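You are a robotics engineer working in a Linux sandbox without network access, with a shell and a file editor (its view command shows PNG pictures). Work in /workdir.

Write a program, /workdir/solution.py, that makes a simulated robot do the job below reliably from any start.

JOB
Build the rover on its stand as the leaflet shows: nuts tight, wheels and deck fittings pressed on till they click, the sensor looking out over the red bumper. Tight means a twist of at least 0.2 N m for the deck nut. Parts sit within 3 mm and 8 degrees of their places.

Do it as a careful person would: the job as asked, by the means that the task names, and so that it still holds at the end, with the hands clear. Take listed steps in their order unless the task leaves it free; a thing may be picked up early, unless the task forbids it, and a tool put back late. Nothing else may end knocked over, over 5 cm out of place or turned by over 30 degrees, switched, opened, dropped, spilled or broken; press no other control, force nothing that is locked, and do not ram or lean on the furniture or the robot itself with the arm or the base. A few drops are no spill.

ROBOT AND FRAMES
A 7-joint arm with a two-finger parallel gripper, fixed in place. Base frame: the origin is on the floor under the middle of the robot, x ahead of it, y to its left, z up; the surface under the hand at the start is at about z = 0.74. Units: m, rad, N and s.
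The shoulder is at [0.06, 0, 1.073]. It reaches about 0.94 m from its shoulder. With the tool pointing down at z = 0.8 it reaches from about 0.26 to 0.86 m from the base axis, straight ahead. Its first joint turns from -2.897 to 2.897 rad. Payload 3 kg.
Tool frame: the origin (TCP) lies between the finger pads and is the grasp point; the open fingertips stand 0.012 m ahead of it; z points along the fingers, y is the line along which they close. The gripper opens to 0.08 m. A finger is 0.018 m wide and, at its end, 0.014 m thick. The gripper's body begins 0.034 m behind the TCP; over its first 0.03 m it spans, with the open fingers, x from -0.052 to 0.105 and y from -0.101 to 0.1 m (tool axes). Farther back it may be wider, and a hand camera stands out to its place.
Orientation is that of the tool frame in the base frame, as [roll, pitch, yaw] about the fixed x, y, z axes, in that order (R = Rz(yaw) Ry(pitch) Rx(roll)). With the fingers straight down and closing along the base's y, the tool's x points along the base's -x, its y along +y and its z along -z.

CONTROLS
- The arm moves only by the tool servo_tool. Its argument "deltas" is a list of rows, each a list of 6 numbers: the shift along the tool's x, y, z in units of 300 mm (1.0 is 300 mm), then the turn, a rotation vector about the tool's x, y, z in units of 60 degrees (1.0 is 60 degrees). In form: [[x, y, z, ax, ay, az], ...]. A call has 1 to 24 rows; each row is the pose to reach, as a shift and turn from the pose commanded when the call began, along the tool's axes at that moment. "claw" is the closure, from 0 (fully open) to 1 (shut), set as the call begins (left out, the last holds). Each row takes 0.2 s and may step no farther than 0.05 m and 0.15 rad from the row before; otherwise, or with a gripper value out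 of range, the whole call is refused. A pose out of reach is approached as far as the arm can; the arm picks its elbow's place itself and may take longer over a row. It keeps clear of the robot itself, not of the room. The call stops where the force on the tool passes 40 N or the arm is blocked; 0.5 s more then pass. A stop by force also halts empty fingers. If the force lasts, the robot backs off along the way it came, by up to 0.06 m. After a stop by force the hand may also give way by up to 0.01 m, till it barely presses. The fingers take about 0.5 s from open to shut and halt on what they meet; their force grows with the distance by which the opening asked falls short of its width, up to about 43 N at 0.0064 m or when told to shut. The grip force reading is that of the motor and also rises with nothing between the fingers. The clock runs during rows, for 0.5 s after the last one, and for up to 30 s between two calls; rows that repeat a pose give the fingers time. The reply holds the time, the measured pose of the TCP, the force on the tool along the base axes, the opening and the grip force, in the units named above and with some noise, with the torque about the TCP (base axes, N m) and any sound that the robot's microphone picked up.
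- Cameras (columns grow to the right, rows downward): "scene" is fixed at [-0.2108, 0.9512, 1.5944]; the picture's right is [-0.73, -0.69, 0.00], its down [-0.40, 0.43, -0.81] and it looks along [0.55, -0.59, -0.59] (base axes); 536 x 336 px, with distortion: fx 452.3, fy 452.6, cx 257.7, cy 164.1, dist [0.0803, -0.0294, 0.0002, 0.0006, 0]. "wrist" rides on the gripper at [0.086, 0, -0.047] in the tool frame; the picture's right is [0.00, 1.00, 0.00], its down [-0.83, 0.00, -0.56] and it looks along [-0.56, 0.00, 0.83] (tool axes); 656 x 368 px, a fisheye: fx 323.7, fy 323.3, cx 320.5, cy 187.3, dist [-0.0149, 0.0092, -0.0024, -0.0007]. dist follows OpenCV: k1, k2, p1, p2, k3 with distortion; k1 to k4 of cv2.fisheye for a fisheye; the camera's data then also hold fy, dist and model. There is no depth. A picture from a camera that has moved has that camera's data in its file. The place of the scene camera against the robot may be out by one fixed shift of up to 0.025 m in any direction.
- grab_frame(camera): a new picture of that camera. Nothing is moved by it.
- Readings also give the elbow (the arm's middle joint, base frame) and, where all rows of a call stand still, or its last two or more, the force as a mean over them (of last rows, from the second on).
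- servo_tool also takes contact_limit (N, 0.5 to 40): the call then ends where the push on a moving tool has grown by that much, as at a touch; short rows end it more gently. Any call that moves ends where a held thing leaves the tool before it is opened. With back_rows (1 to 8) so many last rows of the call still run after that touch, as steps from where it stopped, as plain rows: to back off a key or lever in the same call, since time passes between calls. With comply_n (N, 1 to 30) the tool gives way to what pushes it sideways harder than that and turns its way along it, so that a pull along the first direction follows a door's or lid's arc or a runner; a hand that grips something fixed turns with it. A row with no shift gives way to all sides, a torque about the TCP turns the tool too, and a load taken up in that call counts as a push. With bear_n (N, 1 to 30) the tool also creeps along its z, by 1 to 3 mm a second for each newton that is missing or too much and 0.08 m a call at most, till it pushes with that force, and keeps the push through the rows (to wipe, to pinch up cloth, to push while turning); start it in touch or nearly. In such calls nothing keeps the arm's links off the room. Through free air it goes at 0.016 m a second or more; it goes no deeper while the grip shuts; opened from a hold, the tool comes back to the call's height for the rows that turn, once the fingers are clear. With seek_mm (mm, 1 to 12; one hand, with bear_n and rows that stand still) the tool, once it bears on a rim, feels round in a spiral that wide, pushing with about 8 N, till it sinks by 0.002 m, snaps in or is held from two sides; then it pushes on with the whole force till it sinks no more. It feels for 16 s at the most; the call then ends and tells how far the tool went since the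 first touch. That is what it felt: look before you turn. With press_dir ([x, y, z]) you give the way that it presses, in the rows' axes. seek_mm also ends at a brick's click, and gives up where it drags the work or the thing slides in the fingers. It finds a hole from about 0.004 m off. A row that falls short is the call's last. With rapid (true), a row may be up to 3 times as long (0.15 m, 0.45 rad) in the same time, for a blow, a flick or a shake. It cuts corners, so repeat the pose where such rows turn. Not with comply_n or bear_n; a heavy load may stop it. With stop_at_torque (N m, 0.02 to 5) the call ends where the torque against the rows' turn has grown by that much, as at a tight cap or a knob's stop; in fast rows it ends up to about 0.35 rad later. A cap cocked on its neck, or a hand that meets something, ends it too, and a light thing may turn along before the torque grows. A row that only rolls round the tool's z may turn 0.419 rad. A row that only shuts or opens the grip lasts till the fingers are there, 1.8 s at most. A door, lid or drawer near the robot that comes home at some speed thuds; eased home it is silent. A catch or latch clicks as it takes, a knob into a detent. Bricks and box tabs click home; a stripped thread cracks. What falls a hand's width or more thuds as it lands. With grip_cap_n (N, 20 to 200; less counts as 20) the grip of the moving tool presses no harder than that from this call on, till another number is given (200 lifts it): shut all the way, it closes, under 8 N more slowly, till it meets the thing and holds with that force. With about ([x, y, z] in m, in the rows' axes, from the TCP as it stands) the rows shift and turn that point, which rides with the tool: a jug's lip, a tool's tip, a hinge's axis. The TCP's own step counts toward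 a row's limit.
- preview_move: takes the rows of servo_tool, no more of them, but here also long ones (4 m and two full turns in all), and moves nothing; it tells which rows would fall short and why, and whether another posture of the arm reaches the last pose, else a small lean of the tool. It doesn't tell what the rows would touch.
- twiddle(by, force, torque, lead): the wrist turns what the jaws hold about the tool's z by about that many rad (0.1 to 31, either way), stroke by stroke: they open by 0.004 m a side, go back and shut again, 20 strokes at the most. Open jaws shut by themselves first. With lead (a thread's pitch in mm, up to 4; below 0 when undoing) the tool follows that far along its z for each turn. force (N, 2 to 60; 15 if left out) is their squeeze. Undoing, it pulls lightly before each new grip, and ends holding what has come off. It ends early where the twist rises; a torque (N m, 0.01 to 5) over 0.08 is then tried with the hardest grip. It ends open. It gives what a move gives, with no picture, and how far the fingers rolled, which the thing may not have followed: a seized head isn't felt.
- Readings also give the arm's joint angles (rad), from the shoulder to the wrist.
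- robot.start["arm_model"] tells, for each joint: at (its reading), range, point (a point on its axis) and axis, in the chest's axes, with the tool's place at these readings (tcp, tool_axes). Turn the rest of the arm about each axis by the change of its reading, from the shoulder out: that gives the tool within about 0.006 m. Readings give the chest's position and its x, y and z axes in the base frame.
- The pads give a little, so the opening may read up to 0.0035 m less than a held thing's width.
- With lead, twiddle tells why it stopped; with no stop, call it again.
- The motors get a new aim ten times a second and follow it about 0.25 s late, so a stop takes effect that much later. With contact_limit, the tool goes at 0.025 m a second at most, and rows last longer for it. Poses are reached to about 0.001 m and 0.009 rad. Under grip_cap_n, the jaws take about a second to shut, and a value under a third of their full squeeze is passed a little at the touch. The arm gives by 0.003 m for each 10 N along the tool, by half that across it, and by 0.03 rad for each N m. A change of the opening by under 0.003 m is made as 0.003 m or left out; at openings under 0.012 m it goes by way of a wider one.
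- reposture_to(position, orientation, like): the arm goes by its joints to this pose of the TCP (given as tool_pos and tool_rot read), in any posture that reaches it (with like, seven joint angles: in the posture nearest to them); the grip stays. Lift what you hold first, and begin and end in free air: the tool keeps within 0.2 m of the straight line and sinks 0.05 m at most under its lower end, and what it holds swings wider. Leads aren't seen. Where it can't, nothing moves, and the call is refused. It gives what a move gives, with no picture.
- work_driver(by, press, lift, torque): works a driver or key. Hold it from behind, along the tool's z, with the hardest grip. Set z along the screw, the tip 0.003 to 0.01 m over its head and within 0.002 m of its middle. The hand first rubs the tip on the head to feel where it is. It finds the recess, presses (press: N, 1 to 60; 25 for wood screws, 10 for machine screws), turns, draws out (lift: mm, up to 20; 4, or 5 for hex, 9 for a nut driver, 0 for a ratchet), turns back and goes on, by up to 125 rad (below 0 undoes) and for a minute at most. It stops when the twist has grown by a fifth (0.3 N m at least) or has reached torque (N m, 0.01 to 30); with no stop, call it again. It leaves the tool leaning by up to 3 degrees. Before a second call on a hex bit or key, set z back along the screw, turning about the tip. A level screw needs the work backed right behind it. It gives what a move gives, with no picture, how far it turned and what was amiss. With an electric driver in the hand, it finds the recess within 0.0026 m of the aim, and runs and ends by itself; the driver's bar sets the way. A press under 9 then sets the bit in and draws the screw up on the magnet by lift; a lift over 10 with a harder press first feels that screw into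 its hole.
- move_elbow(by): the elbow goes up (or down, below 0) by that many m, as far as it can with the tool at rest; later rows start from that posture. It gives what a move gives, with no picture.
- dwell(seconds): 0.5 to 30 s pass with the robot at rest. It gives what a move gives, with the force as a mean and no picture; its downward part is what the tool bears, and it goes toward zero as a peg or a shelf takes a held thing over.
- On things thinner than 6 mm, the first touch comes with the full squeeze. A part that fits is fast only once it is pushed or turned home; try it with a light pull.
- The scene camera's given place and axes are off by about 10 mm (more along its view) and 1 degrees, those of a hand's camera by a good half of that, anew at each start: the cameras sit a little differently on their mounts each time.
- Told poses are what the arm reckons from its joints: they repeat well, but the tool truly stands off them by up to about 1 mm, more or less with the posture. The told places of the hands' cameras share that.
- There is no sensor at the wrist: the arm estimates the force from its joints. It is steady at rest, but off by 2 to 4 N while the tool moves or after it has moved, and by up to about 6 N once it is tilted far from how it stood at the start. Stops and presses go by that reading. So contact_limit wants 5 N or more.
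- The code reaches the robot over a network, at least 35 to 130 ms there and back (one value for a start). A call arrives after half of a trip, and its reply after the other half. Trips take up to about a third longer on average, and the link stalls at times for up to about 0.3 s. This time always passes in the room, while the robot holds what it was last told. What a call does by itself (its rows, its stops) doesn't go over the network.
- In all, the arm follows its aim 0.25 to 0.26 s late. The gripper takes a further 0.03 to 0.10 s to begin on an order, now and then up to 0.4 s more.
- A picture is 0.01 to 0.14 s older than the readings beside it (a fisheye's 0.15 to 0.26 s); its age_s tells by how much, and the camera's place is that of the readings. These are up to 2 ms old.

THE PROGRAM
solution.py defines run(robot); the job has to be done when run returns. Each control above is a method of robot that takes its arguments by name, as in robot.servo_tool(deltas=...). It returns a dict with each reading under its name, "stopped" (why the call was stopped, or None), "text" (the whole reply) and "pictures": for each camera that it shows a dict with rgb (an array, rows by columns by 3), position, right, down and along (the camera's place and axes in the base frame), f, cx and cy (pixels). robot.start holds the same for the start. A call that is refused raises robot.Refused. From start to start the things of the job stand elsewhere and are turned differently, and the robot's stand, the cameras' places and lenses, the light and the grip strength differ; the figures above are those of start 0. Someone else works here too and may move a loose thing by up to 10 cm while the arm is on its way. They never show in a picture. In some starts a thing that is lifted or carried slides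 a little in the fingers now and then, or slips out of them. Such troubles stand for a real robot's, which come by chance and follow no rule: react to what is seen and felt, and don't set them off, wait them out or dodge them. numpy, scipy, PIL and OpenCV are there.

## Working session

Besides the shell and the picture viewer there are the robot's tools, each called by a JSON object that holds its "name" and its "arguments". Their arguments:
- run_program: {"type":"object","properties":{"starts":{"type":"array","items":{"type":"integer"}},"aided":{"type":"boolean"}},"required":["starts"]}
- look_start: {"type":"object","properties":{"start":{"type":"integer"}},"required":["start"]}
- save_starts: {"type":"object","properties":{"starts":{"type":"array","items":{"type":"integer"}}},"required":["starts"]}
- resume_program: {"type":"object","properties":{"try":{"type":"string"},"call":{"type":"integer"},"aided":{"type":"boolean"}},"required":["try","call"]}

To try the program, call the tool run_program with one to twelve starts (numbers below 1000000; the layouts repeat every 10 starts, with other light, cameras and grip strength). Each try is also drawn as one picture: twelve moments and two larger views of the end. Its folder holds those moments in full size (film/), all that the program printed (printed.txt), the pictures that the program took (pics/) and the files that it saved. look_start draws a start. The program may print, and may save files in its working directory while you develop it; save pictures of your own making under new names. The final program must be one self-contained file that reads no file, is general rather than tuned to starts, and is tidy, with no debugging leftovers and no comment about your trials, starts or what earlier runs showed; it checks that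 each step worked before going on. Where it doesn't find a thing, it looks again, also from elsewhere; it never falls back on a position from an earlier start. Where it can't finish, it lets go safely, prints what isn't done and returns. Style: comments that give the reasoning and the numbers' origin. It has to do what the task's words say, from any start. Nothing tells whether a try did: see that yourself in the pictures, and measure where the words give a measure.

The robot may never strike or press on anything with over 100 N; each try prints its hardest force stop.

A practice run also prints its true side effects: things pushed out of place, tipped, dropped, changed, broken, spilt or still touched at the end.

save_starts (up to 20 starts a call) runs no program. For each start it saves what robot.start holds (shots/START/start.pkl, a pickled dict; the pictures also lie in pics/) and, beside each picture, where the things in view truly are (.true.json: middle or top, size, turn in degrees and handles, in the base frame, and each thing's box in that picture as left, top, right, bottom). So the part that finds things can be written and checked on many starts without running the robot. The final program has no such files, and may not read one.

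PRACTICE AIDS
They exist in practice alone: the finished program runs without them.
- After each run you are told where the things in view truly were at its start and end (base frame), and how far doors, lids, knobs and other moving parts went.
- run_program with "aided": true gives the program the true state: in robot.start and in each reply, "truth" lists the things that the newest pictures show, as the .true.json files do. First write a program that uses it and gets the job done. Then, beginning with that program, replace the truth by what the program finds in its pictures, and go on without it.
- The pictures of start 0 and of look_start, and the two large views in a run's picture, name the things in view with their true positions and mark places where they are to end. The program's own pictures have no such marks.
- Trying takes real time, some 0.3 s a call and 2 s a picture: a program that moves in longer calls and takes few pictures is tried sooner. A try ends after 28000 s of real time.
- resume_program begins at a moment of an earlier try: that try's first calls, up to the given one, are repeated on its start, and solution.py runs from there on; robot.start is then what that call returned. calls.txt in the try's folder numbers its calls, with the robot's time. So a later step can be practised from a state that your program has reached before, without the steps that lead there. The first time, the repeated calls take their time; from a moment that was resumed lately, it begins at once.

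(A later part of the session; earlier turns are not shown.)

{"name": "run_program", "arguments": {"starts": [31222,50100,50211,50322,50433,50544,50655,50766,50877,50988,51099,51207], "aided": true}}

```text
start 31222: the program ran to its end; ended at 1564 s after 569 calls; force stops 0; side effects: none; picture: runs/026_start31222/film.png
truly, at the start (base frame, m): power pack middle [0.13, 0.767, 0.749], turned -38.0 degrees; drive motor middle [0.263, 0.573, 0.751], turned 67.0 degrees; drive motor middle [0.142, 0.53, 0.751], turned -139.0 degrees; drive motor middle [0.231, 0.338, 0.751], turned 8.0 degrees; drive motor middle [0.191, 0.452, 0.751], turned -120.0 degrees; rover deck middle [0.455, 0.351, 0.75], turned -51.0 degrees; spacer middle [0.352, 0.61, 0.751], turned 51.0 degrees; spacer middle [0.058, 0.515, 0.751], turned 60.0 degrees; rover wheel middle [-0.009, 0.636, 0.773], turned 32.0 degrees; rover wheel middle [0.501, 0.211, 0.773], turned 19.0 degrees; rover wheel middle [0.076, 0.688, 0.773], turned 32.0 degrees; rover wheel middle [0.596, 0.244, 0.773], turned 19.0 degrees; deck nut middle [0.743, 0.354, 0.747], turned -77.0 degrees; beacon light middle [0.447, 0.49, 0.748], turned 56.0 degrees; deck nut middle [0.322, 0.169, 0.747], turned -85.0 degrees; beacon light middle [0.477, 0.115, 0.748], turned -139.0 degrees
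truly, at the end (base frame, m): drive motor middle [0.344, 0.387, 0.805], turned 46.0 degrees; drive motor middle [0.398, 0.443, 0.805], turned -134.0 degrees; rover deck middle [0.328, 0.44, 0.826], turned -44.0 degrees; rover wheel middle [0.329, 0.536, 0.805], turned 51.0 degrees; rover wheel middle [0.343, 0.361, 0.805], turned 51.0 degrees; rover wheel middle [0.248, 0.453, 0.805], turned 50.0 degrees; rover wheel middle [0.424, 0.444, 0.805], turned 51.0 degrees; deck nut middle [0.372, 0.486, 0.827], turned -64.0 degrees; beacon light middle [0.243, 0.407, 0.832], turned 115.0 degrees; deck nut middle [0.3, 0.411, 0.827], turned -56.0 degrees; beacon light middle [0.297, 0.354, 0.832], turned 91.0 degrees; control unit middle [0.336, 0.448, 0.831], turned -44.0 degrees; distance sensor middle [0.269, 0.379, 0.843], turned -44.0 degrees; rover chassis middle [0.336, 0.449, 0.812], turned -44.0 degrees; leaflet middle [0.559, 0.654, 0.873], turned -31.0 degrees; wheel cradle middle [0.551, 0.228, 0.745], turned -71.0 degrees
Trying again, because the motor did not find its seat.
Trying again, because the part slipped out.
Trying again, because the sensor is not where it was.
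left: []

start 50100: the program ran to its end; ended at 1412 s after 474 calls; force stops 1, the hardest at 42 N; side effects: none; picture: runs/026_start50100/film.png
truly, at the start (base frame, m): power pack middle [0.572, 0.292, 0.749], turned -106.0 degrees; drive motor middle [0.453, 0.334, 0.751], turned 4.0 degrees; drive motor middle [0.331, 0.385, 0.751], turned 172.0 degrees; drive motor middle [0.312, 0.313, 0.751], turned 19.0 degrees; drive motor middle [0.537, 0.397, 0.751], turned 173.0 degrees; rover deck middle [0.481, -0.001, 0.75], turned -89.0 degrees; spacer middle [0.448, 0.245, 0.751], turned -12.0 degrees; spacer middle [0.448, 0.537, 0.751], turned -49.0 degrees; rover wheel middle [0.524, 0.487, 0.773], turned 30.0 degrees; rover wheel middle [0.434, -0.176, 0.773], turned 8.0 degrees; rover wheel middle [0.61, 0.537, 0.773], turned 30.0 degrees; rover wheel middle [0.533, -0.163, 0.773], turned 8.0 degrees; deck nut middle [0.549, -0.097, 0.747], turned -8.0 degrees; beacon light middle [0.29, 0.238, 0.748], turned 14.0 degrees; deck nut middle [0.451, -0.256, 0.747], turned -37.0 degrees; beacon light middle [0.456, -0.106, 0.748], turned -161.0 degrees
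truly, at the end (base frame, m): drive motor middle [0.492, 0.131, 0.805], turned 178.0 degrees; drive motor middle [0.414, 0.133, 0.805], turned -1.0 degrees; rover deck middle [0.443, 0.181, 0.826], turned -92.0 degrees; rover wheel middle [0.399, 0.248, 0.805], turned 3.0 degrees; rover wheel middle [0.395, 0.116, 0.805], turned 4.0 degrees; rover wheel middle [0.514, 0.245, 0.805], turned 4.0 degrees; rover wheel middle [0.511, 0.113, 0.805], turned 3.0 degrees; deck nut middle [0.507, 0.179, 0.827], turned -93.0 degrees; beacon light middle [0.359, 0.145, 0.832], turned 135.0 degrees; deck nut middle [0.403, 0.182, 0.827], turned -46.0 degrees; beacon light middle [0.361, 0.221, 0.832], turned 62.0 degrees; control unit middle [0.455, 0.181, 0.831], turned 88.0 degrees; distance sensor middle [0.359, 0.183, 0.843], turned -92.0 degrees; rover chassis middle [0.455, 0.18, 0.812], turned -91.0 degrees; leaflet middle [0.769, 0.113, 0.873], turned -93.0 degrees; wheel cradle middle [0.483, -0.17, 0.745], turned -82.0 degrees
Trying again, because the arm finds no way to get there.
left: []

start 50211: the program ran to its end; ended at 1227 s after 438 calls; force stops 0; side effects: none; picture: runs/026_start50211/film.png
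truly, at the start (base frame, m): power pack middle [0.582, 0.344, 0.749], turned -161.0 degrees; drive motor middle [0.557, 0.225, 0.751], turned 40.0 degrees; drive motor middle [0.314, 0.163, 0.751], turned -130.0 degrees; drive motor middle [0.439, 0.157, 0.751], turned 31.0 degrees; drive motor middle [0.473, 0.314, 0.751], turned -135.0 degrees; rover deck middle [0.795, -0.036, 0.75], turned -49.0 degrees; spacer middle [0.625, 0.254, 0.751], turned -176.0 degrees; spacer middle [0.497, 0.44, 0.751], turned 172.0 degrees; rover wheel middle [0.317, 0.282, 0.773], turned 60.0 degrees; rover wheel middle [0.834, -0.151, 0.773], turned 50.0 degrees; rover wheel middle [0.366, 0.368, 0.773], turned 60.0 degrees; rover wheel middle [0.898, -0.075, 0.773], turned 50.0 degrees; deck nut middle [0.723, 0.088, 0.747], turned -68.0 degrees; beacon light middle [0.575, -0.076, 0.748], turned 98.0 degrees; deck nut middle [0.647, 0.014, 0.747], turned 143.0 degrees; beacon light middle [0.556, -0.023, 0.748], turned -130.0 degrees
truly, at the end (base frame, m): drive motor middle [0.556, 0.103, 0.805], turned 44.0 degrees; rover deck middle [0.609, 0.087, 0.826], turned -46.0 degrees; rover wheel middle [0.531, 0.102, 0.805], turned 48.0 degrees; rover wheel middle [0.614, 0.183, 0.805], turned -134.0 degrees; rover wheel middle [0.622, 0.008, 0.805], turned -134.0 degrees; rover wheel middle [0.705, 0.089, 0.805], turned -139.0 degrees; deck nut middle [0.655, 0.132, 0.827], turned -128.0 degrees; beacon light middle [0.523, 0.056, 0.832], turned 52.0 degrees; deck nut middle [0.581, 0.059, 0.827], turned 65.0 degrees; beacon light middle [0.576, 0.002, 0.832], turned -107.0 degrees; control unit middle [0.618, 0.095, 0.831], turned 134.0 degrees; distance sensor middle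 [0.549, 0.028, 0.843], turned -46.0 degrees; rover chassis middle [0.618, 0.096, 0.812], turned -46.0 degrees; leaflet middle [0.902, 0.236, 0.873], turned -42.0 degrees; wheel cradle middle [0.863, -0.116, 0.745], turned -40.0 degrees
left: []

start 50322: the program ran to its end; ended at 2335 s after 1027 calls; force stops 1, the hardest at 40 N; side effects: none; picture: runs/026_start50322/film.png
truly, at the start (base frame, m): power pack middle [0.13, 0.767, 0.749], turned -38.0 degrees; drive motor middle [0.263, 0.573, 0.751], turned 67.0 degrees; drive motor middle [0.142, 0.53, 0.751], turned -139.0 degrees; drive motor middle [0.231, 0.338, 0.751], turned 8.0 degrees; drive motor middle [0.191, 0.452, 0.751], turned -120.0 degrees; rover deck middle [0.455, 0.351, 0.75], turned -51.0 degrees; spacer middle [0.352, 0.61, 0.751], turned 51.0 degrees; spacer middle [0.058, 0.515, 0.751], turned 60.0 degrees; rover wheel middle [-0.009, 0.636, 0.773], turned 32.0 degrees; rover wheel middle [0.501, 0.211, 0.773], turned 19.0 degrees; rover wheel middle [0.076, 0.688, 0.773], turned 32.0 degrees; rover wheel middle [0.596, 0.244, 0.773], turned 19.0 degrees; deck nut middle [0.743, 0.354, 0.747], turned -77.0 degrees; beacon light middle [0.447, 0.49, 0.748], turned 56.0 degrees; deck nut middle [0.322, 0.169, 0.747], turned -85.0 degrees; beacon light middle [0.477, 0.115, 0.748], turned -139.0 degrees
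truly, at the end (base frame, m): power pack middle [0.336, 0.449, 0.803], turned 134.0 degrees; drive motor middle [0.274, 0.457, 0.805], turned 44.0 degrees; drive motor middle [0.331, 0.511, 0.805], turned -136.0 degrees; drive motor middle [0.341, 0.388, 0.805], turned 44.0 degrees; drive motor middle [0.21, 0.474, 0.751], turned -45.0 degrees; rover deck middle [0.455, 0.351, 0.75], turned -51.0 degrees; spacer middle [0.352, 0.61, 0.751], turned 51.0 degrees; spacer middle [0.058, 0.515, 0.751], turned 60.0 degrees; rover wheel middle [-0.009, 0.636, 0.773], turned 32.0 degrees; rover wheel middle [0.501, 0.211, 0.773], turned 19.0 degrees; rover wheel middle [0.076, 0.688, 0.773], turned 32.0 degrees; rover wheel middle [0.596, 0.244, 0.773], turned 19.0 degrees; deck nut middle [0.743, 0.354, 0.747], turned -77.0 degrees; beacon light middle [0.189, 0.641, 0.748], turned 90.0 degrees; deck nut middle [0.322, 0.169, 0.747], turned -85.0 degrees; beacon light middle [0.477, 0.115, 0.748], turned -139.0 degrees
Trying again, because the motor does not sit on its seat.
Trying again, because the motor did not find its seat.
Trying again, because the motor did not find its seat.
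Trying again, because the motor did not find its seat.
Trying again, because the motor did not find its seat.
Trying again, because the motor did not find its seat.
Trying again, because the motor did not find its seat.
Trying again, because the motor did not find its seat.
Trying again, because the motor did not find its seat.
Trying again, because the motor did not find its seat.
Trying again, because the motor did not find its seat.
Trying again, because the motor did not find its seat.
Trying again, because the motor did not find its seat.
Trying again, because the motor did not find its seat.
Trying again, because the motor did not find its seat.
Trying again, because the motor did not find its seat.
Trying again, because the part slipped out.
Trying again, because the motor did not find its seat.
Trying again, because the motor did not come along.
Trying again, because the motor did not find its seat.
Trying again, because the motor did not find its seat.
Trying again, because the motor did not find its seat.
Trying again, because the motor did not find its seat.
Trying again, because the motor did not find its seat.
Trying again, because the motor did not find its seat.
Trying again, because the motor did not find its seat.
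Trying again, because the motor did not find its seat.
Trying again, because the motor did not find its seat.
Trying again, because the motor did not find its seat.
Trying again, because the motor did not find its seat.
Trying again, because the motor did not find its seat.
Trying again, because the motor did not find its seat.
Trying again, because the part slipped out.
Trying again, because the motor did not find its seat.
Trying again, because the motor did not find its seat.
Trying again, because the motor did not find its seat.
STUCK a motor could not be fitted
GIVING UP a motor could not be fitted
left: ['motor', 'motor', 'spacer', 'spacer', 'deck', 'nut', 'nut', 'wheel', 'wheel', 'wheel', 'wheel', 'control unit', 'beacon', 'beacon', 'sensor']

start 50433: the program ran to its end; ended at 1289 s after 470 calls; force stops 0; side effects: none; picture: runs/026_start50433/film.png
truly, at the start (base frame, m): power pack middle [0.401, 0.656, 0.749], turned 73.0 degrees; drive motor middle [0.305, 0.609, 0.751], turned 45.0 degrees; drive motor middle [0.218, 0.603, 0.751], turned -149.0 degrees; drive motor middle [0.33, 0.545, 0.751], turned 42.0 degrees; drive motor middle [0.276, 0.699, 0.751], turned -154.0 degrees; rover deck middle [0.473, 0.332, 0.75], turned -139.0 degrees; spacer middle [0.467, 0.744, 0.751], turned 75.0 degrees; spacer middle [0.488, 0.608, 0.751], turned 13.0 degrees; rover wheel middle [0.119, 0.714, 0.773], turned 69.0 degrees; rover wheel middle [0.657, 0.264, 0.773], turned 52.0 degrees; rover wheel middle [0.154, 0.808, 0.773], turned 69.0 degrees; rover wheel middle [0.718, 0.343, 0.773], turned 52.0 degrees; deck nut middle [0.67, 0.476, 0.747], turned -112.0 degrees; beacon light middle [0.214, 0.529, 0.748], turned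 -124.0 degrees; deck nut middle [0.261, 0.482, 0.747], turned -157.0 degrees; beacon light middle [0.55, 0.219, 0.748], turned 172.0 degrees
truly, at the end (base frame, m): rover deck middle [0.398, 0.511, 0.826], turned -46.0 degrees; rover wheel middle [0.319, 0.526, 0.805], turned 49.0 degrees; rover wheel middle [0.494, 0.513, 0.805], turned 49.0 degrees; rover wheel middle [0.401, 0.607, 0.805], turned 46.0 degrees; rover wheel middle [0.411, 0.432, 0.805], turned 49.0 degrees; deck nut middle [0.444, 0.556, 0.827], turned -60.0 degrees; beacon light middle [0.312, 0.48, 0.832], turned 157.0 degrees; deck nut middle [0.369, 0.483, 0.827], turned 156.0 degrees; beacon light middle [0.365, 0.426, 0.832], turned 2.0 degrees; control unit middle [0.406, 0.52, 0.831], turned -46.0 degrees; distance sensor middle [0.338, 0.452, 0.843], turned -46.0 degrees; rover chassis middle [0.407, 0.52, 0.812], turned -45.0 degrees; leaflet middle [0.643, 0.767, 0.873], turned -45.0 degrees
Trying again, because the motor did not come along.
Trying again, because the spacer is not where it was.
Trying again, because the part slipped out.
left: []

start 50544: the program ran to its end; ended at 1215 s after 444 calls; force stops 0; side effects: none; picture: runs/026_start50544/film.png
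truly, at the start (base frame, m): power pack middle [0.277, 0.768, 0.749], turned -45.0 degrees; drive motor middle [0.365, 0.562, 0.751], turned 66.0 degrees; drive motor middle [0.172, 0.579, 0.751], turned -160.0 degrees; drive motor middle [0.283, 0.382, 0.751], turned 20.0 degrees; drive motor middle [0.257, 0.525, 0.751], turned -110.0 degrees; rover deck middle [0.546, 0.367, 0.75], turned -44.0 degrees; spacer middle [0.307, 0.457, 0.751], turned -35.0 degrees; spacer middle [0.244, 0.628, 0.751], turned -83.0 degrees; rover wheel middle [0.036, 0.666, 0.773], turned 18.0 degrees; rover wheel middle [0.649, 0.274, 0.773], turned 40.0 degrees; rover wheel middle [0.131, 0.697, 0.773], turned 18.0 degrees; rover wheel middle [0.726, 0.338, 0.773], turned 40.0 degrees; deck nut middle [0.216, 0.417, 0.747], turned -79.0 degrees; beacon light middle [0.525, 0.11, 0.748], turned -18.0 degrees; deck nut middle [0.483, 0.169, 0.747], turned -129.0 degrees; beacon light middle [0.581, 0.105, 0.748], turned -115.0 degrees
truly, at the end (base frame, m): rover deck middle [0.398, 0.439, 0.826], turned -45.0 degrees; rover wheel middle [0.319, 0.453, 0.805], turned 50.0 degrees; rover wheel middle [0.412, 0.361, 0.805], turned 50.0 degrees; rover wheel middle [0.401, 0.535, 0.805], turned 50.0 degrees; rover wheel middle [0.494, 0.443, 0.805], turned 50.0 degrees; deck nut middle [0.443, 0.485, 0.827], turned -135.0 degrees; beacon light middle [0.366, 0.354, 0.832], turned 132.0 degrees; deck nut middle [0.37, 0.411, 0.827], turned -134.0 degrees; beacon light middle [0.313, 0.408, 0.832], turned -137.0 degrees; control unit middle [0.407, 0.448, 0.831], turned 135.0 degrees; distance sensor middle [0.339, 0.38, 0.843], turned -46.0 degrees; rover chassis middle [0.407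, 0.448, 0.812], turned -45.0 degrees; leaflet middle [0.558, 0.735, 0.873], turned -53.0 degrees; wheel cradle middle [0.688, 0.306, 0.745], turned -50.0 degrees
Trying again, because the part slipped out.
Trying again, because the beacon is not squarely in the fingers.
Trying again, because the sensor did not find its seat.
left: []

start 50655: the program ran to its end; ended at 1256 s after 467 calls; force stops 0; side effects: none; picture: runs/026_start50655/film.png
truly, at the start (base frame, m): power pack middle [0.096, 0.677, 0.749], turned -34.0 degrees; drive motor middle [0.231, 0.622, 0.751], turned 37.0 degrees; drive motor middle [0.047, 0.612, 0.751], turned -134.0 degrees; drive motor middle [0.2, 0.521, 0.751], turned 46.0 degrees; drive motor middle [0.248, 0.751, 0.751], turned -160.0 degrees; rover deck middle [0.461, 0.4, 0.75], turned -53.0 degrees; spacer middle [0.156, 0.787, 0.751], turned 47.0 degrees; spacer middle [0.272, 0.546, 0.751], turned 69.0 degrees; rover wheel middle [0.016, 0.733, 0.773], turned 63.0 degrees; rover wheel middle [0.546, 0.287, 0.773], turned 16.0 degrees; rover wheel middle [0.061, 0.822, 0.773], turned 63.0 degrees; rover wheel middle [0.642, 0.315, 0.773], turned 16.0 degrees; deck nut middle [0.58, 0.52, 0.747], turned -23.0 degrees; beacon light middle [0.466, 0.131, 0.748], turned -61.0 degrees; deck nut middle [0.651, 0.209, 0.747], turned 18.0 degrees; beacon light middle [0.386, 0.632, 0.748], turned -171.0 degrees
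truly, at the end (base frame, m): rover deck middle [0.327, 0.511, 0.826], turned -46.0 degrees; rover wheel middle [0.248, 0.525, 0.805], turned 49.0 degrees; rover wheel middle [0.341, 0.432, 0.805], turned 50.0 degrees; rover wheel middle [0.331, 0.607, 0.805], turned 46.0 degrees; rover wheel middle [0.423, 0.513, 0.805], turned 50.0 degrees; deck nut middle [0.372, 0.556, 0.827], turned 1.0 degrees; beacon light middle [0.241, 0.481, 0.832], turned 88.0 degrees; deck nut middle [0.299, 0.483, 0.827], turned 31.0 degrees; beacon light middle [0.294, 0.426, 0.832], turned 0.0 degrees; control unit middle [0.336, 0.52, 0.831], turned 134.0 degrees; distance sensor middle [0.267, 0.453, 0.843], turned -46.0 degrees; rover chassis middle [0.335, 0.519, 0.812], turned -45.0 degrees; leaflet middle [0.57, 0.722, 0.873], turned -46.0 degrees; wheel cradle middle [0.593, 0.301, 0.745], turned -74.0 degrees
Trying again, because the motor did not come along.
Trying again, because the part slipped out.
left: []

start 50766: the program ran to its end; ended at 1181 s after 429 calls; force stops 0; side effects: none; picture: runs/026_start50766/film.png
truly, at the start (base frame, m): power pack middle [0.002, 0.695, 0.749], turned 105.0 degrees; drive motor middle [0.385, 0.57, 0.751], turned 34.0 degrees; drive motor middle [0.121, 0.495, 0.751], turned -136.0 degrees; drive motor middle [0.214, 0.497, 0.751], turned 61.0 degrees; drive motor middle [0.298, 0.464, 0.751], turned -100.0 degrees; rover deck middle [0.482, 0.368, 0.75], turned -46.0 degrees; spacer middle [0.268, 0.391, 0.751], turned -168.0 degrees; spacer middle [0.227, 0.85, 0.751], turned 121.0 degrees; rover wheel middle [0.106, 0.607, 0.773], turned 57.0 degrees; rover wheel middle [0.567, 0.204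, 0.773], turned 42.0 degrees; rover wheel middle [0.16, 0.691, 0.773], turned 57.0 degrees; rover wheel middle [0.641, 0.271, 0.773], turned 42.0 degrees; deck nut middle [0.344, 0.283, 0.747], turned 127.0 degrees; beacon light middle [0.463, 0.588, 0.748], turned -44.0 degrees; deck nut middle [0.416, 0.238, 0.747], turned -170.0 degrees; beacon light middle [0.514, 0.083, 0.748], turned 3.0 degrees
truly, at the end (base frame, m): drive motor middle [0.345, 0.458, 0.805], turned 43.0 degrees; drive motor middle [0.402, 0.511, 0.805], turned -137.0 degrees; rover deck middle [0.398, 0.44, 0.826], turned -47.0 degrees; rover wheel middle [0.319, 0.457, 0.805], turned 48.0 degrees; rover wheel middle [0.409, 0.362, 0.805], turned 48.0 degrees; rover wheel middle [0.403, 0.537, 0.805], turned 48.0 degrees; rover wheel middle [0.493, 0.441, 0.805], turned 47.0 degrees; deck nut middle [0.444, 0.485, 0.827], turned 50.0 degrees; beacon light middle [0.311, 0.411, 0.832], turned -114.0 degrees; deck nut middle [0.369, 0.413, 0.827], turned 172.0 degrees; beacon light middle [0.364, 0.355, 0.832], turned 92.0 degrees; control unit middle [0.406, 0.448, 0.831], turned 133.0 degrees; distance sensor middle [0.337, 0.382, 0.843], turned -46.0 degrees; rover chassis middle [0.406, 0.449, 0.812], turned -46.0 degrees; leaflet middle [0.543, 0.733, 0.873], turned -39.0 degrees; wheel cradle middle [0.605, 0.238, 0.745], turned -48.0 degrees
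Trying again, because the part slipped out.
Trying again, because the beacon is not where it was.
left: []

start 50877: the program ran to its end; ended at 1501 s after 582 calls; force stops 0; side effects: none; picture: runs/026_start50877/film.png
truly, at the start (base frame, m): power pack middle [0.427, 0.706, 0.749], turned -118.0 degrees; drive motor middle [0.377, 0.629, 0.751], turned 31.0 degrees; drive motor middle [0.219, 0.686, 0.751], turned -139.0 degrees; drive motor middle [0.3, 0.557, 0.751], turned 40.0 degrees; drive motor middle [0.327, 0.726, 0.751], turned -124.0 degrees; rover deck middle [0.594, 0.443, 0.75], turned -52.0 degrees; spacer middle [0.114, 0.769, 0.751], turned 41.0 degrees; spacer middle [0.21, 0.561, 0.751], turned -122.0 degrees; rover wheel middle [0.259, 0.768, 0.773], turned 50.0 degrees; rover wheel middle [0.655, 0.233, 0.773], turned 62.0 degrees; rover wheel middle [0.323, 0.845, 0.773], turned 50.0 degrees; rover wheel middle [0.702, 0.321, 0.773], turned 62.0 degrees; deck nut middle [0.697, 0.12, 0.747], turned -17.0 degrees; beacon light middle [0.893, 0.284, 0.748], turned 25.0 degrees; deck nut middle [0.362, 0.455, 0.747], turned 65.0 degrees; beacon light middle [0.465, 0.335, 0.748], turned 70.0 degrees
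truly, at the end (base frame, m): rover deck middle [0.469, 0.512, 0.826], turned -45.0 degrees; rover wheel middle [0.472, 0.608, 0.805], turned 47.0 degrees; rover wheel middle [0.483, 0.433, 0.805], turned 50.0 degrees; rover wheel middle [0.39, 0.526, 0.805], turned 45.0 degrees; rover wheel middle [0.565, 0.514, 0.805], turned 49.0 degrees; deck nut middle [0.441, 0.484, 0.827], turned -9.0 degrees; beacon light middle [0.437, 0.426, 0.832], turned 22.0 degrees; deck nut middle [0.515, 0.557, 0.827], turned -32.0 degrees; beacon light middle [0.383, 0.48, 0.832], turned 91.0 degrees; control unit middle [0.478, 0.52, 0.831], turned 135.0 degrees; distance sensor middle [0.41, 0.453, 0.843], turned -45.0 degrees; rover chassis middle [0.478, 0.52, 0.812], turned -45.0 degrees; leaflet middle [0.618, 0.808, 0.873], turned -37.0 degrees; wheel cradle middle [0.677, 0.274, 0.745], turned -28.0 degrees; wheel cradle middle [0.29, 0.806, 0.745], turned -40.0 degrees
Trying again, because the spacer is not squarely in the fingers.
Trying again, because the nut did not come along.
Trying again, because the nut is not where it was.
Trying again, because the nut is not where it was.
Trying again, because the nut has slipped out.
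Trying again, because the part slipped out.
Trying again, because the sensor is not where it was.
left: []

start 50988: the program ran to its end; ended at 1116 s after 402 calls; force stops 0; side effects: none; picture: runs/026_start50988/film.png
truly, at the start (base frame, m): power pack middle [0.441, 0.665, 0.749], turned 124.0 degrees; drive motor middle [0.375, 0.698, 0.751], turned 54.0 degrees; drive motor middle [0.193, 0.602, 0.751], turned -170.0 degrees; drive motor middle [0.28, 0.527, 0.751], turned 55.0 degrees; drive motor middle [0.268, 0.696, 0.751], turned -168.0 degrees; rover deck middle [0.489, 0.43, 0.75], turned -56.0 degrees; spacer middle [0.468, 0.621, 0.751], turned -112.0 degrees; spacer middle [0.106, 0.611, 0.751], turned -47.0 degrees; rover wheel middle [0.048, 0.7, 0.773], turned 26.0 degrees; rover wheel middle [0.569, 0.264, 0.773], turned 77.0 degrees; rover wheel middle [0.138, 0.744, 0.773], turned 26.0 degrees; rover wheel middle [0.592, 0.361, 0.773], turned 77.0 degrees; deck nut middle [0.746, 0.304, 0.747], turned 37.0 degrees; beacon light middle [0.479, 0.242, 0.748], turned 170.0 degrees; deck nut middle [0.54, 0.13, 0.747], turned -53.0 degrees; control unit middle [0.369, 0.328, 0.751], turned -139.0 degrees
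truly, at the end (base frame, m): drive motor middle [0.4, 0.583, 0.805], turned -135.0 degrees; drive motor middle [0.345, 0.527, 0.805], turned 45.0 degrees; rover deck middle [0.398, 0.512, 0.826], turned -45.0 degrees; rover wheel middle [0.401, 0.608, 0.805], turned 50.0 degrees; rover wheel middle [0.411, 0.433, 0.805], turned 50.0 degrees; rover wheel middle [0.319, 0.526, 0.805], turned 49.0 degrees; rover wheel middle [0.494, 0.515, 0.805], turned 50.0 degrees; deck nut middle [0.443, 0.557, 0.827], turned 49.0 degrees; beacon light middle [0.367, 0.426, 0.832], turned 24.0 degrees; deck nut middle [0.369, 0.484, 0.827], turned -25.0 degrees; beacon light middle [0.313, 0.48, 0.832], turned 11.0 degrees; control unit middle [0.407, 0.52, 0.831], turned 135.0 degrees; distance sensor middle [0.339, 0.452, 0.843], turned -45.0 degrees; rover chassis middle [0.406, 0.521, 0.812], turned -45.0 degrees; leaflet middle [0.665, 0.722, 0.873], turned -52.0 degrees; wheel cradle middle [0.581, 0.316, 0.745], turned -13.0 degrees
Trying again, because the beacon is not where it was.
left: []

start 51099: the program ran to its end; ended at 1301 s after 490 calls; force stops 0; side effects: none; picture: runs/026_start51099/film.png
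truly, at the start (base frame, m): power pack middle [0.519, 0.601, 0.749], turned -147.0 degrees; drive motor middle [0.393, 0.535, 0.751], turned 38.0 degrees; drive motor middle [0.24, 0.58, 0.751], turned -123.0 degrees; drive motor middle [0.291, 0.53, 0.751], turned 26.0 degrees; drive motor middle [0.34, 0.659, 0.751], turned -151.0 degrees; rover deck middle [0.666, 0.36, 0.75], turned 44.0 degrees; spacer middle [0.378, 0.385, 0.751], turned 111.0 degrees; spacer middle [0.244, 0.476, 0.751], turned 176.0 degrees; rover wheel middle [0.268, 0.691, 0.773], turned 58.0 degrees; rover wheel middle [0.592, 0.127, 0.773], turned 60.0 degrees; rover wheel middle [0.321, 0.776, 0.773], turned 58.0 degrees; rover wheel middle [0.642, 0.214, 0.773], turned 60.0 degrees; deck nut middle [0.676, 0.1, 0.747], turned 123.0 degrees; beacon light middle [0.752, 0.242, 0.748], turned 171.0 degrees; deck nut middle [0.614, 0.55, 0.747], turned 143.0 degrees; beacon light middle [0.781, 0.205, 0.748], turned -38.0 degrees
truly, at the end (base frame, m): rover deck middle [0.469, 0.442, 0.826], turned -46.0 degrees; rover wheel middle [0.472, 0.538, 0.805], turned 50.0 degrees; rover wheel middle [0.483, 0.362, 0.805], turned 50.0 degrees; rover wheel middle [0.39, 0.455, 0.805], turned 47.0 degrees; rover wheel middle [0.564, 0.444, 0.805], turned 49.0 degrees; deck nut middle [0.44, 0.413, 0.827], turned 75.0 degrees; beacon light middle [0.383, 0.411, 0.832], turned 35.0 degrees; deck nut middle [0.514, 0.486, 0.827], turned 21.0 degrees; beacon light middle [0.436, 0.357, 0.832], turned -78.0 degrees; control unit middle [0.477, 0.45, 0.831], turned 134.0 degrees; distance sensor middle [0.408, 0.383, 0.843], turned -46.0 degrees; rover chassis middle [0.477, 0.45, 0.812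], turned -45.0 degrees; leaflet middle [0.713, 0.683, 0.873], turned -47.0 degrees; wheel cradle middle [0.619, 0.173, 0.745], turned -30.0 degrees; wheel cradle middle [0.294, 0.732, 0.745], turned -32.0 degrees
Trying again, because the sensor did not come along.
Trying again, because the part slipped out.
Trying again, because the spacer is not where it was.
left: []

start 51207: the program ran to its end; ended at 1296 s after 467 calls; force stops 0; side effects: none; picture: runs/026_start51207/film.png
truly, at the start (base frame, m): power pack middle [0.427, 0.706, 0.749], turned -118.0 degrees; drive motor middle [0.377, 0.629, 0.751], turned 31.0 degrees; drive motor middle [0.219, 0.686, 0.751], turned -139.0 degrees; drive motor middle [0.3, 0.557, 0.751], turned 40.0 degrees; drive motor middle [0.327, 0.726, 0.751], turned -124.0 degrees; rover deck middle [0.594, 0.443, 0.75], turned -52.0 degrees; spacer middle [0.114, 0.769, 0.751], turned 41.0 degrees; spacer middle [0.21, 0.561, 0.751], turned -122.0 degrees; rover wheel middle [0.259, 0.768, 0.773], turned 50.0 degrees; rover wheel middle [0.655, 0.233, 0.773], turned 62.0 degrees; rover wheel middle [0.323, 0.845, 0.773], turned 50.0 degrees; rover wheel middle [0.702, 0.321, 0.773], turned 62.0 degrees; deck nut middle [0.697, 0.12, 0.747], turned -17.0 degrees; beacon light middle [0.893, 0.284, 0.748], turned 25.0 degrees; deck nut middle [0.362, 0.455, 0.747], turned 65.0 degrees; beacon light middle [0.465, 0.335, 0.748], turned 70.0 degrees
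truly, at the end (base frame, m): rover deck middle [0.47, 0.51, 0.826], turned -44.0 degrees; rover wheel middle [0.471, 0.607, 0.805], turned 48.0 degrees; rover wheel middle [0.485, 0.432, 0.805], turned 51.0 degrees; rover wheel middle [0.39, 0.524, 0.805], turned 46.0 degrees; rover wheel middle [0.565, 0.515, 0.805], turned 51.0 degrees; deck nut middle [0.442, 0.482, 0.827], turned -15.0 degrees; beacon light middle [0.439, 0.424, 0.832], turned 136.0 degrees; deck nut middle [0.514, 0.557, 0.827], turned 20.0 degrees; beacon light middle [0.384, 0.477, 0.832], turned 139.0 degrees; control unit middle [0.478, 0.519, 0.831], turned 136.0 degrees; distance sensor middle [0.411, 0.45, 0.843], turned -44.0 degrees; rover chassis middle [0.478, 0.52, 0.812], turned -44.0 degrees; leaflet middle [0.618, 0.808, 0.873], turned -37.0 degrees; wheel cradle middle [0.678, 0.274, 0.745], turned -28.0 degrees; wheel cradle middle [0.291, 0.806, 0.745], turned -40.0 degrees
Trying again, because the sensor did not find its seat.
left: []
```

```bash
cd /workdir; tail -40 v/dry300.txt; wc -l src/*.py; ls runs | tail -15
```

```text
320 ok takes 26 cpu 58 []
321 ok takes 27 cpu 51 []
322 ok takes 27 cpu 55 []
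323 ok takes 27 cpu 48 []
324 ok takes 26 cpu 45 []
325 ok takes 30 cpu 61 []
326 ok takes 27 cpu 55 []
327 ok takes 27 cpu 42 []
328 ok takes 27 cpu 41 []
329 ok takes 27 cpu 55 []
330 ok takes 25 cpu 50 []
331 ok takes 26 cpu 46 []
332 ok takes 23 cpu 37 []
333 ok takes 25 cpu 38 []
334 ok takes 26 cpu 47 []
335 ok takes 28 cpu 70 []
336 ok takes 24 cpu 47 []
337 ok takes 26 cpu 70 []
338 ok takes 31 cpu 69 []
339 ok takes 25 cpu 66 []
340 ok takes 26 cpu 95 []
341 ok takes 28 cpu 123 []
342 ok takes 27 cpu 81 []
343 ok takes 28 cpu 72 []
344 ok takes 25 cpu 46 []
345 ok takes 28 cpu 52 []
346 ok takes 27 cpu 59 []
347 ok takes 29 cpu 63 []
348 ok takes 26 cpu 54 []
349 ok takes 30 cpu 63 []
350 ok takes 28 cpu 51 []
351 ok takes 29 cpu 51 []
352 ok takes 25 cpu 52 []
353 ok takes 27 cpu 54 []
354 ok takes 24 cpu 44 []
355 ok takes 29 cpu 49 []
356 ok takes 27 cpu 47 []
357 ok takes 24 cpu 46 []
358 ok takes 27 cpu 58 []
359 ok takes 25 cpu 44 []
   103 src/a_geom.py
   208 src/b_solid.py
   142 src/c_shapes.py
   172 src/d_picture.py
   416 src/e_find.py
   321 src/f_arm.py
   288 src/g_plan.py
   235 src/h_scene.py
   223 src/i_job.py
   174 src/j_job.py
   164 src/z_dev.py
  2446 total
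024_start40898
024_start40909
025_start40676
026_start31222
026_start50100
026_start50211
026_start50322
026_start50433
026_start50544
026_start50655
026_start50766
026_start50877
026_start50988
026_start51099
026_start51207
```

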